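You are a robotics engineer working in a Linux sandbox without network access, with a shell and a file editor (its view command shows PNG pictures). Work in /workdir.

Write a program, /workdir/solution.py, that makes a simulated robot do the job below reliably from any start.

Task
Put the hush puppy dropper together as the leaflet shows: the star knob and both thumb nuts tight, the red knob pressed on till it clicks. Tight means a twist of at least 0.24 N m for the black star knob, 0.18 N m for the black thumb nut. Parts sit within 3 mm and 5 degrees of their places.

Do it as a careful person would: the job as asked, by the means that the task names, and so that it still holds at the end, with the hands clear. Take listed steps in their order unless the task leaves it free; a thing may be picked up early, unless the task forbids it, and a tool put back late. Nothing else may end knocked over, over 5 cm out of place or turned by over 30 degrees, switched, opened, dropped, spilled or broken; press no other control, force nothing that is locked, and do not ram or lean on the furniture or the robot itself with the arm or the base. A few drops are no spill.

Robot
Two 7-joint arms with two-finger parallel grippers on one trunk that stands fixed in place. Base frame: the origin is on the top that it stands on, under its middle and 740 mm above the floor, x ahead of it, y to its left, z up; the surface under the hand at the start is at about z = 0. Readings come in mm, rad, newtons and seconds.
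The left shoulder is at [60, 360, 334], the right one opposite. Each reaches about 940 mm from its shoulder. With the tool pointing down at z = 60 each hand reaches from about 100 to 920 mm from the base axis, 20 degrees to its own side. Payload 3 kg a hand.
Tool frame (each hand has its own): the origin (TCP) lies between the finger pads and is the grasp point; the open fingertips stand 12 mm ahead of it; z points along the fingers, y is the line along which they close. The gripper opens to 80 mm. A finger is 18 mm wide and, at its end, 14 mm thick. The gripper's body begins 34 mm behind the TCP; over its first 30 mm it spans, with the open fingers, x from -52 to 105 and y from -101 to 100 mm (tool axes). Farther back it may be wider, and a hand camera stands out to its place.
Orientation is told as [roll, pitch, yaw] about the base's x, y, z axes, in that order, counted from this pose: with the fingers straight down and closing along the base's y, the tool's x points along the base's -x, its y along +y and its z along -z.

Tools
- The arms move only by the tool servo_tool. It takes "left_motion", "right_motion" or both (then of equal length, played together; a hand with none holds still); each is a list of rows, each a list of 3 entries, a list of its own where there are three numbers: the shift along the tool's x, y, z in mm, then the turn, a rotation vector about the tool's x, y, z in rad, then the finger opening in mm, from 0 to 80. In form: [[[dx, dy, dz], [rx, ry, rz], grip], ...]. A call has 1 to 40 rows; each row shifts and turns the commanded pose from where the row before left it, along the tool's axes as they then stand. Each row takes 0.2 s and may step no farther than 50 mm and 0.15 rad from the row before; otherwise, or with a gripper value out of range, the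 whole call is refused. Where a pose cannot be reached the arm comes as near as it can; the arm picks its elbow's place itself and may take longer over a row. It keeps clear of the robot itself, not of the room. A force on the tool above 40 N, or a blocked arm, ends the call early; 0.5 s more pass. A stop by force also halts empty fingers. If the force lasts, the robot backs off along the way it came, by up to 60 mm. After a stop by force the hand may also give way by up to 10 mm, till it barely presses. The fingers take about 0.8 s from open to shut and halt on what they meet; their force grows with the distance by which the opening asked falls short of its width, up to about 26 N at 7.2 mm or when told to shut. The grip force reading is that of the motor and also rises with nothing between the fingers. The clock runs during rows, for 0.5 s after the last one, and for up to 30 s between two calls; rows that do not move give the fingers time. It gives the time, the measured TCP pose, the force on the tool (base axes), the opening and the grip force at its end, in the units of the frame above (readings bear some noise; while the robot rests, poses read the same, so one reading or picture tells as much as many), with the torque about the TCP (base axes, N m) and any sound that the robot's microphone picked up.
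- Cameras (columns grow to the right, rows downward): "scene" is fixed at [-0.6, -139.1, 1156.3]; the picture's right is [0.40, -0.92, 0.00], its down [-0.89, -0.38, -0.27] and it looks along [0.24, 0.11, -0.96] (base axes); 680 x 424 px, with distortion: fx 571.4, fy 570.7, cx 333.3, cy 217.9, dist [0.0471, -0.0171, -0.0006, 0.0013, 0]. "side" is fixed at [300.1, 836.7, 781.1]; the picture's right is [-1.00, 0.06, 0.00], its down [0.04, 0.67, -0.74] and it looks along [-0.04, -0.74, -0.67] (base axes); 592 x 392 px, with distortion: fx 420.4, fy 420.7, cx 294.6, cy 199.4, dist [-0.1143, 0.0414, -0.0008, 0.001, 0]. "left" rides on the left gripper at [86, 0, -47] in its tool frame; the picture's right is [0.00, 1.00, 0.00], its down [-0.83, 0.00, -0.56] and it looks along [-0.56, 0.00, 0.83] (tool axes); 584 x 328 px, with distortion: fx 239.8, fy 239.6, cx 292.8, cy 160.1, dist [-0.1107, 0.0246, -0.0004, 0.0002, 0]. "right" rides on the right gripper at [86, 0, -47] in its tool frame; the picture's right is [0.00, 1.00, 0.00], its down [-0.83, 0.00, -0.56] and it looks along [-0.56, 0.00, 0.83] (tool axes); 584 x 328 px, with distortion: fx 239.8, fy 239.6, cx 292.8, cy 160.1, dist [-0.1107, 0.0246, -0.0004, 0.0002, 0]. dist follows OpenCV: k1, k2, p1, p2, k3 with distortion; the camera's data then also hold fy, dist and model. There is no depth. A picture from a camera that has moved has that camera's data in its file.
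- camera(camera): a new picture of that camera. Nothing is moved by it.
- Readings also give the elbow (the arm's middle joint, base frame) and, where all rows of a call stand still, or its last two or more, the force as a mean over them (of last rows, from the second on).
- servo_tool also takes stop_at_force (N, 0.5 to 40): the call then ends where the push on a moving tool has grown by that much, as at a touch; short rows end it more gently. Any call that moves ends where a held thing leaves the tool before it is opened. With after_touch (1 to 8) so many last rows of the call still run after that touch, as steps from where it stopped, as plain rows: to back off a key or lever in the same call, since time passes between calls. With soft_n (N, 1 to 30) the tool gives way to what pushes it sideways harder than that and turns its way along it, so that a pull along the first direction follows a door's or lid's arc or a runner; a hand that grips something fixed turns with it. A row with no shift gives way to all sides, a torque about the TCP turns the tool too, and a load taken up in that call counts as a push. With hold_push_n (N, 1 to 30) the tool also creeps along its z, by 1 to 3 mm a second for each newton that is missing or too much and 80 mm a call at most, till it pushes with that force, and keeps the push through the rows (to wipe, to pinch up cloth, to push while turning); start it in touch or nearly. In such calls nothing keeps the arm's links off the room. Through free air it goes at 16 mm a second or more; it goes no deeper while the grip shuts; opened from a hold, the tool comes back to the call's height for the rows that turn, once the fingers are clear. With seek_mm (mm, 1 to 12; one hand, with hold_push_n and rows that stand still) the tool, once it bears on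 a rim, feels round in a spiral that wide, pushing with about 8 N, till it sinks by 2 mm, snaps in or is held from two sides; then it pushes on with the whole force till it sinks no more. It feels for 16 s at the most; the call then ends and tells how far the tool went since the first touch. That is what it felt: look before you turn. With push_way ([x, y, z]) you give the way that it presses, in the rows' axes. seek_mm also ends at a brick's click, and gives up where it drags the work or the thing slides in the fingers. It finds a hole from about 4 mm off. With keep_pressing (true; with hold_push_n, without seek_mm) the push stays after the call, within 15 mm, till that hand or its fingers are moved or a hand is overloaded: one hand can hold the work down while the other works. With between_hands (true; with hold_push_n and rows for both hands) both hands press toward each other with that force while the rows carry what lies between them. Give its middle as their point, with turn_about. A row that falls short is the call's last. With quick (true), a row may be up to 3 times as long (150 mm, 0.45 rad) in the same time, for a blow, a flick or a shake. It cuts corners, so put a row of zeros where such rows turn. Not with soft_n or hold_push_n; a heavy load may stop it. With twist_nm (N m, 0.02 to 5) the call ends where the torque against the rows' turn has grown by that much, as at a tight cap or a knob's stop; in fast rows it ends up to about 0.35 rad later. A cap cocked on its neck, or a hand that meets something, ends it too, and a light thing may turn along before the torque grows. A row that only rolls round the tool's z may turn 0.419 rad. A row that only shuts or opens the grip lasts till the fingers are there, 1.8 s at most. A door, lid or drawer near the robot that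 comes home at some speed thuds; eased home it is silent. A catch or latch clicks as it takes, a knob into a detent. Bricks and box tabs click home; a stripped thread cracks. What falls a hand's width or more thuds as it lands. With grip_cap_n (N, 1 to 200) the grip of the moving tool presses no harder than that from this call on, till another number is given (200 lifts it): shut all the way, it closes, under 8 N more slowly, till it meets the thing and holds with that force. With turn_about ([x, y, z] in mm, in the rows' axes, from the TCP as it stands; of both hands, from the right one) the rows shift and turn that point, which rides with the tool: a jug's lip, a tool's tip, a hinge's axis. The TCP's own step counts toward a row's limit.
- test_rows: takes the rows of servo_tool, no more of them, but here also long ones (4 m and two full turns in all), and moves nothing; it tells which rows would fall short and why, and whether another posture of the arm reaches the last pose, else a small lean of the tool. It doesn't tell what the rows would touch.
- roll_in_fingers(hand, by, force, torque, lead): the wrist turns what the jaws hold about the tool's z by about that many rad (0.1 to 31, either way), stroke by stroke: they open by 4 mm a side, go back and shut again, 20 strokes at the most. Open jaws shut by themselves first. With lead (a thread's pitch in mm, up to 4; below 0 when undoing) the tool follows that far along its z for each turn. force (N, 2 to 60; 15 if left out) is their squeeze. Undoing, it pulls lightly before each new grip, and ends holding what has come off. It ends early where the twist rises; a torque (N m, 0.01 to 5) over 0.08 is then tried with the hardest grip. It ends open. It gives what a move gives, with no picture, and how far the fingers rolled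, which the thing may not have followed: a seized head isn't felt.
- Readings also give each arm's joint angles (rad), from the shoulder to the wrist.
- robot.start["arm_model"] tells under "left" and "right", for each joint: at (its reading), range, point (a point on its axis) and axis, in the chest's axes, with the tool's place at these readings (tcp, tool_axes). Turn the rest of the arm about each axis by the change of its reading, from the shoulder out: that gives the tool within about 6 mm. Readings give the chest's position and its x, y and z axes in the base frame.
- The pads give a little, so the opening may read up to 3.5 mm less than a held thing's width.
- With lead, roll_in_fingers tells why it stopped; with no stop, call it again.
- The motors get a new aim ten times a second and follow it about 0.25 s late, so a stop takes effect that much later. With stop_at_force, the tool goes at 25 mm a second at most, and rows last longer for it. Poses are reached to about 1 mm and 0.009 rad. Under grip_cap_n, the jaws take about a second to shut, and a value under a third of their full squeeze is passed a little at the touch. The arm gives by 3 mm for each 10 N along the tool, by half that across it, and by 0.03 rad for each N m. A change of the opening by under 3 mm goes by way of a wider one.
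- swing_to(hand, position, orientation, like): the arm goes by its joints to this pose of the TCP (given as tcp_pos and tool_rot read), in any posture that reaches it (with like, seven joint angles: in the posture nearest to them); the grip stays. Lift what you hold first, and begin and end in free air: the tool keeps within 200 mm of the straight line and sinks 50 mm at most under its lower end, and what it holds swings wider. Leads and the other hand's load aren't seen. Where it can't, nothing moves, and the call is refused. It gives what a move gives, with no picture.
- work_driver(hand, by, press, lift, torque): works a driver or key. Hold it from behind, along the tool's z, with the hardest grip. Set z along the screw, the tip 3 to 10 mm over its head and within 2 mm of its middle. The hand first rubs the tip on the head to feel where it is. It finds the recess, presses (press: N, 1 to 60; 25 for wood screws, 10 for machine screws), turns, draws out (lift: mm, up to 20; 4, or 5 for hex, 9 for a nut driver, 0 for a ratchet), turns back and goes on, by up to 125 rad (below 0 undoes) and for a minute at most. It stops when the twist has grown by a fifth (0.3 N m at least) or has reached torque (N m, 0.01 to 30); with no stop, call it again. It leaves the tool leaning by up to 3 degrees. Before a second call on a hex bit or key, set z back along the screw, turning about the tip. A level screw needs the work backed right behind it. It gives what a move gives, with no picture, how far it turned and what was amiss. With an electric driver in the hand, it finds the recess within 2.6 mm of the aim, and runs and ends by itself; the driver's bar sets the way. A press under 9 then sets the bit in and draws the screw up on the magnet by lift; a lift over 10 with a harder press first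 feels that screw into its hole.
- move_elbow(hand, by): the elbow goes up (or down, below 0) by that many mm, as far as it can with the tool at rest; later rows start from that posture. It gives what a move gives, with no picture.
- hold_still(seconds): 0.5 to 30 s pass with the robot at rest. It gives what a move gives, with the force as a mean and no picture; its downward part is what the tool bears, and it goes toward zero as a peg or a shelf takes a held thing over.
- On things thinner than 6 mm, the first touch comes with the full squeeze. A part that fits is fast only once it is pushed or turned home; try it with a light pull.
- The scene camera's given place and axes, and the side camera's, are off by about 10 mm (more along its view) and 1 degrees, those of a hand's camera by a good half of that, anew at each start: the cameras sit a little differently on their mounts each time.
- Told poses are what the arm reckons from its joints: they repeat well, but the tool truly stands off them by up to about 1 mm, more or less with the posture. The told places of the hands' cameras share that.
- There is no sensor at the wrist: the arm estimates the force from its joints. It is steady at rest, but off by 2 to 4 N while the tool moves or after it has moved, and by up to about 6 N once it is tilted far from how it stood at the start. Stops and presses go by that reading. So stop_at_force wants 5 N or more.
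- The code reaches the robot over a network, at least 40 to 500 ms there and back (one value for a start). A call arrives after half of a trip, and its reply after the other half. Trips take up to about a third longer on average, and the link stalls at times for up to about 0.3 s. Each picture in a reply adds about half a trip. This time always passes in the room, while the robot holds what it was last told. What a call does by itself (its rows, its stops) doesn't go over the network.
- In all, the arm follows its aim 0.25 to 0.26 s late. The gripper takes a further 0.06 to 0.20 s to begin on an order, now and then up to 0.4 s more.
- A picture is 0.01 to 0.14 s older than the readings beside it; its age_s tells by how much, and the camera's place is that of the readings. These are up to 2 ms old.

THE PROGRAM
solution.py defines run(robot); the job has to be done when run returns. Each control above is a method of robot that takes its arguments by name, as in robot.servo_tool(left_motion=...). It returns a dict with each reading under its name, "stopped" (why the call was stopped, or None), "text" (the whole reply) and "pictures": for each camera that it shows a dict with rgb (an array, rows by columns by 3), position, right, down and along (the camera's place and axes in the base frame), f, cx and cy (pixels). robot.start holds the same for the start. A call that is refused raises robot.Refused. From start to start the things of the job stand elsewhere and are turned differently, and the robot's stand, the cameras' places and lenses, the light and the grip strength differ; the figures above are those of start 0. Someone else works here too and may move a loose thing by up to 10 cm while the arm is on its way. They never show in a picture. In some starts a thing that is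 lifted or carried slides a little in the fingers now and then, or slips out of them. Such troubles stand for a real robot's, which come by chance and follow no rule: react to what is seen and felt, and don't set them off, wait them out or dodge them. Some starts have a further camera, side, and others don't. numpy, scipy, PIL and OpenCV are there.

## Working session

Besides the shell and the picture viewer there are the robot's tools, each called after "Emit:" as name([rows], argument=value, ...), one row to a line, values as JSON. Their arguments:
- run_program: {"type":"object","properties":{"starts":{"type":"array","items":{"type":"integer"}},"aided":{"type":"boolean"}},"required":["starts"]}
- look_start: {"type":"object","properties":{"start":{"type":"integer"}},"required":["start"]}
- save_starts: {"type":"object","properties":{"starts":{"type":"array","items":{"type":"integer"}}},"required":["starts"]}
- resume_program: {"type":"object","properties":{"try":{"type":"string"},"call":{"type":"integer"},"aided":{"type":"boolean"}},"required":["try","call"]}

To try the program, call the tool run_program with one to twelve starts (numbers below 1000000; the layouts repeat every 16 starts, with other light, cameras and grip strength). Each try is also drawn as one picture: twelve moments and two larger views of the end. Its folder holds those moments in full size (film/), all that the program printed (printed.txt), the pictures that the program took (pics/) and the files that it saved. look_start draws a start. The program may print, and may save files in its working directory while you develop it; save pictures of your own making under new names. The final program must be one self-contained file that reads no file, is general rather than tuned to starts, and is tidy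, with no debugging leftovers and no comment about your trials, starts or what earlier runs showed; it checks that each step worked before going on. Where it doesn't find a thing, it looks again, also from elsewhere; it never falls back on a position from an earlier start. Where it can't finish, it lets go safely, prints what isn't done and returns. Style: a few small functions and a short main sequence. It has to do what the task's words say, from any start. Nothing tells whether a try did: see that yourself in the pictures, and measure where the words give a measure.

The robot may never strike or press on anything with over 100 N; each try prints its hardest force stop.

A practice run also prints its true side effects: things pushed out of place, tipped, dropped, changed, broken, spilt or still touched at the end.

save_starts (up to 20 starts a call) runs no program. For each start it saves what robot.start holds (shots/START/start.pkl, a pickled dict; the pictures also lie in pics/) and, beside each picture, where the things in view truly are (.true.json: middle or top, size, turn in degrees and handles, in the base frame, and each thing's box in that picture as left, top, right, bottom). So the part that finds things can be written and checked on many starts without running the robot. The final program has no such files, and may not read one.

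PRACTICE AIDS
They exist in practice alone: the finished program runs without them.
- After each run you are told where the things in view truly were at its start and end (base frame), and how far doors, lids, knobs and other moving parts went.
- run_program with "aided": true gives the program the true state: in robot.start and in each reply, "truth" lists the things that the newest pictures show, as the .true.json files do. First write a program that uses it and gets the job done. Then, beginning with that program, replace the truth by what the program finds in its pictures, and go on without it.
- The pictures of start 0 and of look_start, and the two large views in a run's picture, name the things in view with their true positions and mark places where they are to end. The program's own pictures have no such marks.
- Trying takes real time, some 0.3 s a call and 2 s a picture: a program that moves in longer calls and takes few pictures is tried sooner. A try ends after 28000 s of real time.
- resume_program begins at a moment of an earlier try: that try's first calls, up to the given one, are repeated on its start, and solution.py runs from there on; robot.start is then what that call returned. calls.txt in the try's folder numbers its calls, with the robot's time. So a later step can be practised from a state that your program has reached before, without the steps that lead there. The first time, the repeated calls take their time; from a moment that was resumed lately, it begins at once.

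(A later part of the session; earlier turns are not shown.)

Emit:
run_program(starts=[2,3,5,6,8,10,12,0], aided=true)

```text
start 2: the program ran to its end; ended at 150 s after 104 calls; force stops 0; side effects: none; picture: runs/017_start2/film.png
truly, at the start (base frame, mm): dropper stand middle [353.0, 197.0, 59.0], turned -92.0 degrees; white drip cup middle [100.0, 21.0, 13.0], turned -44.0 degrees; hopper arm middle [350.0, 353.0, 30.0], turned 77.0 degrees; white nozzle middle [242.0, -128.0, 36.0], turned 171.0 degrees; red sealing ring middle [360.0, -30.0, 19.0], turned -90.0 degrees; batter hopper middle [380.0, 556.0, 60.0], turned -27.0 degrees; valve plunger middle [445.0, 50.0, 72.0], turned -90.0 degrees; valve spring middle [399.0, -130.0, 24.0], turned -115.0 degrees; teal bridge middle [310.0, -35.0, 21.0], turned -90.0 degrees; black star knob middle [302.0, -224.0, 14.0], turned -174.0 degrees; black thumb nut middle [184.0, 156.0, 7.0], turned 52.0 degrees; black thumb nut middle [234.0, -214.0, 7.0], turned -111.0 degrees; red lift knob middle [462.0, -241.0, 19.0], turned 105.0 degrees; dropper leaflet middle [609.0, -48.0, 133.0], turned -87.0 degrees; blue napkin middle [480.0, -392.0, 25.0], its own corners [[474.0, -430.0, 5.0], [546.0, -447.0, 11.0], [532.0, -431.0, 34.0], [450.0, -332.0, 5.0]], 23% lying open; white linen tray middle [400.0, -412.0, 13.0], turned 0.0 degrees
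truly, at the end (base frame, mm): dropper stand middle [353.0, 197.0, 59.0], turned -92.0 degrees; white drip cup middle [318.0, 198.0, 29.0], turned -139.0 degrees; hopper arm middle [350.0, 353.0, 30.0], turned 77.0 degrees; white nozzle middle [242.0, -128.0, 36.0], turned 171.0 degrees; red sealing ring middle [360.0, -30.0, 19.0], turned -90.0 degrees; batter hopper middle [380.0, 556.0, 60.0], turned -27.0 degrees; valve plunger middle [445.0, 50.0, 72.0], turned -90.0 degrees; valve spring middle [399.0, -130.0, 24.0], turned -115.0 degrees; teal bridge middle [310.0, -35.0, 21.0], turned -90.0 degrees; black star knob middle [302.0, -224.0, 14.0], turned -174.0 degrees; black thumb nut middle [184.0, 156.0, 7.0], turned 52.0 degrees; black thumb nut middle [234.0, -214.0, 7.0], turned -111.0 degrees; red lift knob middle [462.0, -241.0, 19.0], turned 105.0 degrees; yellow t-shirt middle [311.0, 808.0, 41.0], its own corners (two of the hem, then the upper outer ends) [[230.0, 820.0, 6.0], [315.0, 835.0, 5.0], [332.0, 708.0, 5.0], [257.0, 884.0, 6.0]], the middle of its top edge [394.0, 740.0, 6.0], 16% lying open; blue laundry basket middle [400.0, 800.0, 35.0], turned -90.0 degrees; green t-shirt middle [501.0, 785.0, 42.0], its own corners (two of the hem, then the upper outer ends) [[528.0, 741.0, 5.0], [491.0, 780.0, 5.0], [528.0, 896.0, 5.0], [535.0, 815.0, 5.0]], the middle of its top edge [513.0, 808.0, 75.0], 16% lying open
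^^^^
UnboundLocalError: cannot access local variable 'plan' where it is not associated with a value

start 3: the program ran to its end; ended at 125 s after 104 calls; force stops 0; side effects: none; picture: runs/017_start3/film.png
truly, at the start (base frame, mm): dropper stand middle [380.0, 200.0, 59.0], turned -90.0 degrees; white drip cup middle [375.0, 83.0, 21.0], turned -26.0 degrees; hopper arm middle [309.0, 375.0, 30.0], turned -90.0 degrees; white nozzle middle [245.0, 279.0, 28.0], turned 164.0 degrees; red sealing ring middle [360.0, -30.0, 19.0], turned -90.0 degrees; batter hopper middle [299.0, 557.0, 60.0], turned -74.0 degrees; valve plunger middle [445.0, 50.0, 72.0], turned -90.0 degrees; valve spring middle [152.0, 103.0, 16.0], turned -72.0 degrees; teal bridge middle [310.0, -35.0, 21.0], turned -90.0 degrees; black star knob middle [293.0, -239.0, 14.0], turned 77.0 degrees; black thumb nut middle [397.0, -224.0, 7.0], turned 72.0 degrees; black thumb nut middle [103.0, 4.0, 7.0], turned 36.0 degrees; red lift knob middle [162.0, 15.0, 19.0], turned -66.0 degrees; dropper leaflet middle [601.0, -35.0, 133.0], turned -91.0 degrees; yellow parts board middle [350.0, 435.0, 4.0], turned -90.0 degrees; blue napkin middle [480.0, -393.0, 25.0], its own corners [[474.0, -431.0, 5.0], [546.0, -448.0, 11.0], [532.0, -432.0, 34.0], [450.0, -332.0, 5.0]], 23% lying open
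truly, at the end (base frame, mm): dropper stand middle [380.0, 200.0, 59.0], turned -90.0 degrees; white drip cup middle [345.0, 200.0, 29.0], turned -41.0 degrees; hopper arm middle [309.0, 375.0, 30.0], turned -90.0 degrees; white nozzle middle [245.0, 279.0, 28.0], turned 164.0 degrees; red sealing ring middle [360.0, -30.0, 19.0], turned -90.0 degrees; batter hopper middle [299.0, 557.0, 60.0], turned -74.0 degrees; valve plunger middle [445.0, 50.0, 72.0], turned -90.0 degrees; valve spring middle [152.0, 103.0, 16.0], turned -72.0 degrees; teal bridge middle [310.0, -35.0, 21.0], turned -90.0 degrees; black star knob middle [293.0, -239.0, 14.0], turned 77.0 degrees; black thumb nut middle [397.0, -224.0, 7.0], turned 72.0 degrees; black thumb nut middle [103.0, 4.0, 7.0], turned 36.0 degrees; red lift knob middle [162.0, 15.0, 19.0], turned -66.0 degrees; yellow t-shirt middle [311.0, 808.0, 41.0], its own corners (two of the hem, then the upper outer ends) [[231.0, 820.0, 6.0], [315.0, 835.0, 5.0], [332.0, 707.0, 5.0], [257.0, 884.0, 6.0]], the middle of its top edge [394.0, 739.0, 6.0], 16% lying open; blue napkin middle [480.0, -393.0, 25.0], its own corners [[474.0, -431.0, 5.0], [546.0, -448.0, 11.0], [532.0, -432.0, 34.0], [450.0, -332.0, 5.0]], 23% lying open; dropper leaflet middle [601.0, -35.0, 133.0], turned -91.0 degrees
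^^^^
UnboundLocalError: cannot access local variable 'plan' where it is not associated with a value

start 5: the program ran to its end; ended at 1105 s after 796 calls; force stops 0; side effects: none; picture: runs/017_start5/film.png
truly, at the start (base frame, mm): dropper stand middle [322.0, 78.0, 59.0], turned 88.0 degrees; white drip cup middle [224.0, -307.0, 13.0], turned -92.0 degrees; hopper arm middle [342.0, 274.0, 30.0], turned -89.0 degrees; white nozzle middle [186.0, -175.0, 28.0], turned 173.0 degrees; red sealing ring middle [360.0, -130.0, 19.0], turned -90.0 degrees; batter hopper middle [319.0, 428.0, 60.0], turned 142.0 degrees; valve plunger middle [445.0, -50.0, 72.0], turned -90.0 degrees; valve spring middle [467.0, 138.0, 16.0], turned -47.0 degrees; teal bridge middle [310.0, -135.0, 21.0], turned -90.0 degrees; black star knob middle [369.0, 185.0, 14.0], turned -108.0 degrees; black thumb nut middle [397.0, -345.0, 7.0], turned -18.0 degrees; black thumb nut middle [181.0, -24.0, 7.0], turned 150.0 degrees; red lift knob middle [178.0, -83.0, 19.0], turned 42.0 degrees; dropper leaflet middle [620.0, -154.0, 133.0], turned -90.0 degrees; blue napkin middle [480.0, -493.0, 25.0], its own corners [[474.0, -531.0, 5.0], [546.0, -548.0, 11.0], [532.0, -532.0, 34.0], [450.0, -432.0, 5.0]], 23% lying open; yellow peg board middle [350.0, -135.0, 14.0], turned -90.0 degrees
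truly, at the end (base frame, mm): dropper stand middle [322.0, 78.0, 59.0], turned 88.0 degrees; white drip cup middle [356.0, 79.0, 29.0], turned -109.0 degrees; hopper arm middle [308.0, 79.0, 110.0], turned 88.0 degrees; white nozzle middle [356.0, 78.0, 98.0], turned -138.0 degrees; red sealing ring middle [356.0, 78.0, 114.0], turned -65.0 degrees; batter hopper middle [357.0, 78.0, 168.0], turned 88.0 degrees; valve plunger middle [357.0, 78.0, 168.0], turned -89.0 degrees; valve spring middle [356.0, 78.0, 180.0], turned -95.0 degrees; teal bridge middle [358.0, 78.0, 202.0], turned -91.0 degrees; black star knob middle [252.0, 80.0, 118.0], turned 159.0 degrees; black thumb nut middle [496.0, -177.0, 7.0], turned -81.0 degrees; black thumb nut middle [181.0, -24.0, 7.0], turned 150.0 degrees; red lift knob middle [178.0, -83.0, 19.0], turned 42.0 degrees; dropper leaflet middle [620.0, -154.0, 133.0], turned -90.0 degrees; red napkin middle [296.0, -490.0, 26.0], its own corners [[309.0, -497.0, 14.0], [371.0, -543.0, 14.0], [275.0, -478.0, 43.0], [189.0, -428.0, 1.0]], 30% lying open
ped (stopped in row 1 (left hand): the arm was blocked; the commanded pose is now the measured one)

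start 6: the program ran to its end; ended at 1471 s after 742 calls; force stops 1, the hardest at 40 N; side effects: none; picture: runs/017_start6/film.png
truly, at the start (base frame, mm): dropper stand middle [384.0, 200.0, 59.0], turned -98.0 degrees; white drip cup middle [446.0, -213.0, 13.0], turned -92.0 degrees; hopper arm middle [421.0, 345.0, 30.0], turned 89.0 degrees; white nozzle middle [106.0, -34.0, 28.0], turned -103.0 degrees; red sealing ring middle [360.0, -30.0, 19.0], turned -90.0 degrees; batter hopper middle [421.0, 506.0, 60.0], turned -43.0 degrees; valve plunger middle [445.0, 50.0, 72.0], turned -90.0 degrees; valve spring middle [114.0, 85.0, 16.0], turned -24.0 degrees; teal bridge middle [310.0, -35.0, 21.0], turned -90.0 degrees; black star knob middle [437.0, -101.0, 22.0], turned -141.0 degrees; black thumb nut middle [188.0, 285.0, 7.0], turned 119.0 degrees; black thumb nut middle [207.0, 187.0, 7.0], turned -58.0 degrees; red lift knob middle [324.0, -223.0, 19.0], turned -111.0 degrees; dropper leaflet middle [613.0, -43.0, 133.0], turned -92.0 degrees; blue napkin middle [480.0, -393.0, 25.0], its own corners [[474.0, -431.0, 5.0], [546.0, -448.0, 11.0], [532.0, -432.0, 34.0], [450.0, -332.0, 5.0]], 23% lying open; yellow peg board middle [350.0, -35.0, 14.0], turned -90.0 degrees
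truly, at the end (base frame, mm): dropper stand middle [385.0, 198.0, 59.0], turned -99.0 degrees; white drip cup middle [350.0, 203.0, 29.0], turned 9.0 degrees; hopper arm middle [399.0, 193.0, 110.0], turned -97.0 degrees; white nozzle middle [350.0, 199.0, 98.0], turned -92.0 degrees; red sealing ring middle [350.0, 199.0, 115.0], turned -20.0 degrees; batter hopper middle [350.0, 200.0, 169.0], turned -98.0 degrees; valve plunger middle [350.0, 199.0, 168.0], turned 103.0 degrees; valve spring middle [350.0, 198.0, 180.0], turned 162.0 degrees; teal bridge middle [351.0, 200.0, 202.0], turned -98.0 degrees; black star knob middle [454.0, 187.0, 118.0], turned -169.0 degrees; black thumb nut middle [359.0, 268.0, 214.0], turned 126.0 degrees; black thumb nut middle [341.0, 131.0, 214.0], turned 0.0 degrees; red lift knob middle [324.0, -223.0, 19.0], turned -111.0 degrees; yellow t-shirt middle [311.0, 808.0, 41.0], its own corners (two of the hem, then the upper outer ends) [[231.0, 820.0, 6.0], [315.0, 835.0, 5.0], [332.0, 707.0, 5.0], [257.0, 884.0, 6.0]], the middle of its top edge [394.0, 739.0, 6.0], 16% lying open; dropper leaflet middle [613.0, -43.0, 133.0], turned -92.0 degrees; blue laundry basket middle [400.0, 800.0, 35.0], turned -90.0 degrees
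^^^^
UnboundLocalError: cannot access local variable 'plan' where it is not associated with a value

start 8: the program ran to its end; ended at 963 s after 653 calls; force stops 2, the hardest at 40 N; side effects: none; picture: runs/017_start8/film.png
truly, at the start (base frame, mm): dropper stand middle [180.0, 103.0, 59.0], turned 91.0 degrees; white drip cup middle [331.0, -314.0, 13.0], turned 112.0 degrees; hopper arm middle [312.0, 275.0, 30.0], turned 78.0 degrees; white nozzle middle [405.0, 107.0, 28.0], turned -22.0 degrees; red sealing ring middle [360.0, -130.0, 19.0], turned -90.0 degrees; batter hopper middle [371.0, 456.0, 60.0], turned -163.0 degrees; valve plunger middle [445.0, -50.0, 72.0], turned -90.0 degrees; valve spring middle [455.0, 40.0, 16.0], turned 115.0 degrees; teal bridge middle [310.0, -135.0, 21.0], turned -90.0 degrees; black star knob middle [249.0, -92.0, 22.0], turned 20.0 degrees; black thumb nut middle [147.0, -100.0, 7.0], turned 115.0 degrees; black thumb nut middle [189.0, -196.0, 7.0], turned 176.0 degrees; red lift knob middle [122.0, -210.0, 19.0], turned -40.0 degrees; dropper leaflet middle [601.0, -144.0, 133.0], turned -92.0 degrees; yellow peg board middle [350.0, -135.0, 14.0], turned -90.0 degrees; yellow parts board middle [387.0, 355.0, 4.0], turned -92.0 degrees
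truly, at the end (base frame, mm): dropper stand middle [180.0, 103.0, 59.0], turned 91.0 degrees; white drip cup middle [216.0, 103.0, 29.0], turned 53.0 degrees; hopper arm middle [166.0, 103.0, 110.0], turned 92.0 degrees; white nozzle middle [215.0, 105.0, 98.0], turned -60.0 degrees; red sealing ring middle [201.0, 105.0, 121.0], turned -98.0 degrees; batter hopper middle [371.0, 456.0, 60.0], turned -163.0 degrees; valve plunger middle [446.0, -50.0, 72.0], turned -90.0 degrees; valve spring middle [455.0, 40.0, 16.0], turned 115.0 degrees; teal bridge middle [311.0, -136.0, 21.0], turned -90.0 degrees; black star knob middle [110.0, 101.0, 118.0], turned 147.0 degrees; black thumb nut middle [147.0, -100.0, 7.0], turned 115.0 degrees; black thumb nut middle [189.0, -196.0, 7.0], turned 176.0 degrees; red lift knob middle [122.0, -210.0, 19.0], turned -40.0 degrees; yellow peg board middle [351.0, -136.0, 14.0], turned -90.0 degrees; dropper leaflet middle [601.0, -144.0, 133.0], turned -92.0 degrees; yellow t-shirt middle [311.0, 708.0, 41.0], its own corners (two of the hem, then the upper outer ends) [[231.0, 720.0, 6.0], [315.0, 735.0, 5.0], [332.0, 607.0, 5.0], [257.0, 784.0, 6.0]], the middle of its top edge [394.0, 639.0, 6.0], 16% lying open
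File "solution.py", line 1346, in assemble
    raise Setback("gave up")
<run_path>.Setback: gave up

start 10: the program ran to its end; ended at 1284 s after 764 calls; force stops 0; side effects: none; picture: runs/017_start10/film.png
truly, at the start (base frame, mm): dropper stand middle [354.0, 209.0, 59.0], turned -91.0 degrees; white drip cup middle [182.0, -57.0, 13.0], turned 88.0 degrees; hopper arm middle [125.0, 196.0, 22.0], turned 118.0 degrees; white nozzle middle [110.0, -115.0, 28.0], turned -179.0 degrees; red sealing ring middle [360.0, -30.0, 19.0], turned -90.0 degrees; batter hopper middle [346.0, 438.0, 60.0], turned 52.0 degrees; valve plunger middle [445.0, 50.0, 72.0], turned -90.0 degrees; valve spring middle [252.0, 26.0, 24.0], turned 113.0 degrees; teal bridge middle [310.0, -35.0, 21.0], turned -90.0 degrees; black star knob middle [145.0, 13.0, 14.0], turned 49.0 degrees; black thumb nut middle [310.0, 80.0, 15.0], turned -105.0 degrees; black thumb nut middle [261.0, -132.0, 15.0], turned 26.0 degrees; red lift knob middle [378.0, -238.0, 19.0], turned 24.0 degrees; dropper leaflet middle [618.0, -66.0, 133.0], turned -91.0 degrees; yellow parts board middle [352.0, 477.0, 4.0], turned -105.0 degrees; blue napkin middle [480.0, -393.0, 25.0], its own corners [[474.0, -431.0, 5.0], [546.0, -448.0, 11.0], [532.0, -432.0, 34.0], [450.0, -332.0, 5.0]], 23% lying open
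truly, at the end (base frame, mm): dropper stand middle [354.0, 209.0, 59.0], turned -92.0 degrees; white drip cup middle [319.0, 209.0, 29.0], turned -109.0 degrees; hopper arm middle [368.0, 206.0, 110.0], turned -89.0 degrees; white nozzle middle [319.0, 205.0, 98.0], turned 141.0 degrees; red sealing ring middle [319.0, 205.0, 114.0], turned -78.0 degrees; batter hopper middle [319.0, 205.0, 168.0], turned 92.0 degrees; valve plunger middle [319.0, 205.0, 168.0], turned 98.0 degrees; valve spring middle [318.0, 204.0, 180.0], turned -170.0 degrees; teal bridge middle [318.0, 205.0, 202.0], turned -88.0 degrees; black star knob middle [424.0, 206.0, 118.0], turned 0.0 degrees; black thumb nut middle [317.0, 274.0, 220.0], turned -153.0 degrees; black thumb nut middle [321.0, 136.0, 214.0], turned 119.0 degrees; red lift knob middle [319.0, 205.0, 240.0], turned -103.0 degrees; yellow t-shirt middle [311.0, 808.0, 41.0], its own corners (two of the hem, then the upper outer ends) [[231.0, 820.0, 6.0], [315.0, 835.0, 5.0], [332.0, 707.0, 5.0], [257.0, 884.0, 6.0]], the middle of its top edge [394.0, 739.0, 6.0], 16% lying open; yellow peg board middle [350.0, -35.0, 14.0], turned -90.0 degrees; yellow parts board middle [352.0, 477.0, 4.0], turned -105.0 degrees

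start 12: the program ran to its end; ended at 591 s after 361 calls; force stops 0; side effects: none; picture: runs/017_start12/film.png
truly, at the start (base frame, mm): dropper stand middle [250.0, -7.0, 59.0], turned -103.0 degrees; white drip cup middle [374.0, -318.0, 21.0], turned -89.0 degrees; hopper arm middle [184.0, 187.0, 29.0], turned -26.0 degrees; white nozzle middle [546.0, 1.0, 28.0], turned -95.0 degrees; red sealing ring middle [360.0, -230.0, 19.0], turned -90.0 degrees; batter hopper middle [408.0, 335.0, 60.0], turned 164.0 degrees; valve plunger middle [445.0, -150.0, 72.0], turned -90.0 degrees; valve spring middle [449.0, 16.0, 16.0], turned 109.0 degrees; teal bridge middle [310.0, -235.0, 21.0], turned -90.0 degrees; black star knob middle [184.0, -135.0, 14.0], turned -12.0 degrees; black thumb nut middle [352.0, -441.0, 7.0], turned 132.0 degrees; black thumb nut middle [444.0, -457.0, 7.0], turned 18.0 degrees; red lift knob middle [262.0, -398.0, 19.0], turned -110.0 degrees; dropper leaflet middle [600.0, -265.0, 133.0], turned -90.0 degrees; blue napkin middle [480.0, -592.0, 25.0], its own corners [[474.0, -630.0, 5.0], [546.0, -647.0, 11.0], [532.0, -631.0, 34.0], [450.0, -532.0, 5.0]], 23% lying open; red napkin middle [296.0, -589.0, 26.0], its own corners [[309.0, -597.0, 14.0], [372.0, -643.0, 14.0], [275.0, -577.0, 43.0], [189.0, -528.0, 1.0]], 30% lying open
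truly, at the end (base frame, mm): dropper stand middle [250.0, -5.0, 59.0], turned -102.0 degrees; white drip cup middle [215.0, 2.0, 29.0], turned 5.0 degrees; hopper arm middle [263.0, -8.0, 110.0], turned -102.0 degrees; white nozzle middle [215.0, 2.0, 98.0], turned 148.0 degrees; red sealing ring middle [214.0, 2.0, 115.0], turned 135.0 degrees; batter hopper middle [408.0, 335.0, 60.0], turned 164.0 degrees; valve plunger middle [445.0, -151.0, 72.0], turned -90.0 degrees; valve spring middle [449.0, 16.0, 16.0], turned 109.0 degrees; teal bridge middle [310.0, -236.0, 21.0], turned -90.0 degrees; black star knob middle [318.0, -19.0, 118.0], turned 113.0 degrees; black thumb nut middle [352.0, -441.0, 7.0], turned 132.0 degrees; black thumb nut middle [444.0, -457.0, 7.0], turned 18.0 degrees; red lift knob middle [262.0, -398.0, 19.0], turned -110.0 degrees; yellow t-shirt middle [311.0, 608.0, 41.0], its own corners (two of the hem, then the upper outer ends) [[230.0, 620.0, 6.0], [315.0, 635.0, 5.0], [332.0, 508.0, 5.0], [257.0, 684.0, 6.0]], the middle of its top edge [394.0, 540.0, 6.0], 16% lying open; blue laundry basket middle [400.0, 600.0, 35.0], turned -90.0 degrees; green t-shirt middle [501.0, 585.0, 42.0], its own corners (two of the hem, then the upper outer ends) [[528.0, 541.0, 5.0], [491.0, 580.0, 5.0], [528.0, 696.0, 5.0], [535.0, 615.0, 5.0]], the middle of its top edge [513.0, 608.0, 75.0], 16% lying open
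^^^^
UnboundLocalError: cannot access local variable 'plan' where it is not associated with a value

start 0: the program ran to its end; ended at 586 s after 348 calls; force stops 1, the hardest at 40 N; side effects: none; picture: runs/017_start0/film.png
truly, at the start (base frame, mm): dropper stand middle [303.0, 36.0, 59.0], turned -86.0 degrees; white drip cup middle [392.0, -374.0, 13.0], turned 107.0 degrees; hopper arm middle [162.0, 221.0, 30.0], turned 103.0 degrees; white nozzle middle [158.0, 84.0, 28.0], turned -17.0 degrees; red sealing ring middle [310.0, -180.0, 19.0], turned -90.0 degrees; batter hopper middle [314.0, 395.0, 60.0], turned -160.0 degrees; valve plunger middle [395.0, -100.0, 72.0], turned -90.0 degrees; valve spring middle [293.0, -77.0, 24.0], turned 102.0 degrees; teal bridge middle [260.0, -185.0, 21.0], turned -90.0 degrees; black star knob middle [309.0, -259.0, 22.0], turned -107.0 degrees; black thumb nut middle [88.0, 94.0, 7.0], turned -156.0 degrees; black thumb nut middle [369.0, -197.0, 15.0], turned 98.0 degrees; red lift knob middle [84.0, -188.0, 19.0], turned -142.0 degrees; dropper leaflet middle [567.0, -206.0, 133.0], turned -89.0 degrees; blue napkin middle [430.0, -543.0, 25.0], its own corners [[424.0, -581.0, 5.0], [496.0, -598.0, 11.0], [482.0, -582.0, 34.0], [400.0, -482.0, 5.0]], 23% lying open; white linen tray middle [350.0, -562.0, 13.0], turned 0.0 degrees
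truly, at the end (base frame, mm): dropper stand middle [303.0, 36.0, 59.0], turned -86.0 degrees; white drip cup middle [269.0, 34.0, 29.0], turned 154.0 degrees; hopper arm middle [317.0, 38.0, 110.0], turned -87.0 degrees; white nozzle middle [267.0, 36.0, 98.0], turned 178.0 degrees; red sealing ring middle [267.0, 36.0, 115.0], turned -92.0 degrees; batter hopper middle [314.0, 395.0, 60.0], turned -160.0 degrees; valve plunger middle [395.0, -100.0, 72.0], turned -90.0 degrees; valve spring middle [293.0, -77.0, 24.0], turned 102.0 degrees; teal bridge middle [260.0, -185.0, 21.0], turned -90.0 degrees; black star knob middle [373.0, 41.0, 118.0], turned 76.0 degrees; black thumb nut middle [88.0, 94.0, 7.0], turned -156.0 degrees; black thumb nut middle [369.0, -197.0, 15.0], turned 98.0 degrees; red lift knob middle [84.0, -188.0, 19.0], turned -142.0 degrees; yellow t-shirt middle [261.0, 658.0, 41.0], its own corners (two of the hem, then the upper outer ends) [[181.0, 670.0, 6.0], [265.0, 685.0, 5.0], [282.0, 557.0, 5.0], [207.0, 734.0, 6.0]], the middle of its top edge [344.0, 589.0, 6.0], 16% lying open; blue laundry basket middle [350.0, 650.0, 35.0], turned -90.0 degrees; green t-shirt middle [451.0, 635.0, 42.0], its own corners (two of the hem, then the upper outer ends) [[478.0, 591.0, 5.0], [441.0, 630.0, 5.0], [478.0, 746.0, 5.0], [486.0, 664.0, 5.0]], the middle of its top edge [463.0, 657.0, 75.0], 16% lying open
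^^^^
UnboundLocalError: cannot access local variable 'plan' where it is not associated with a value
```

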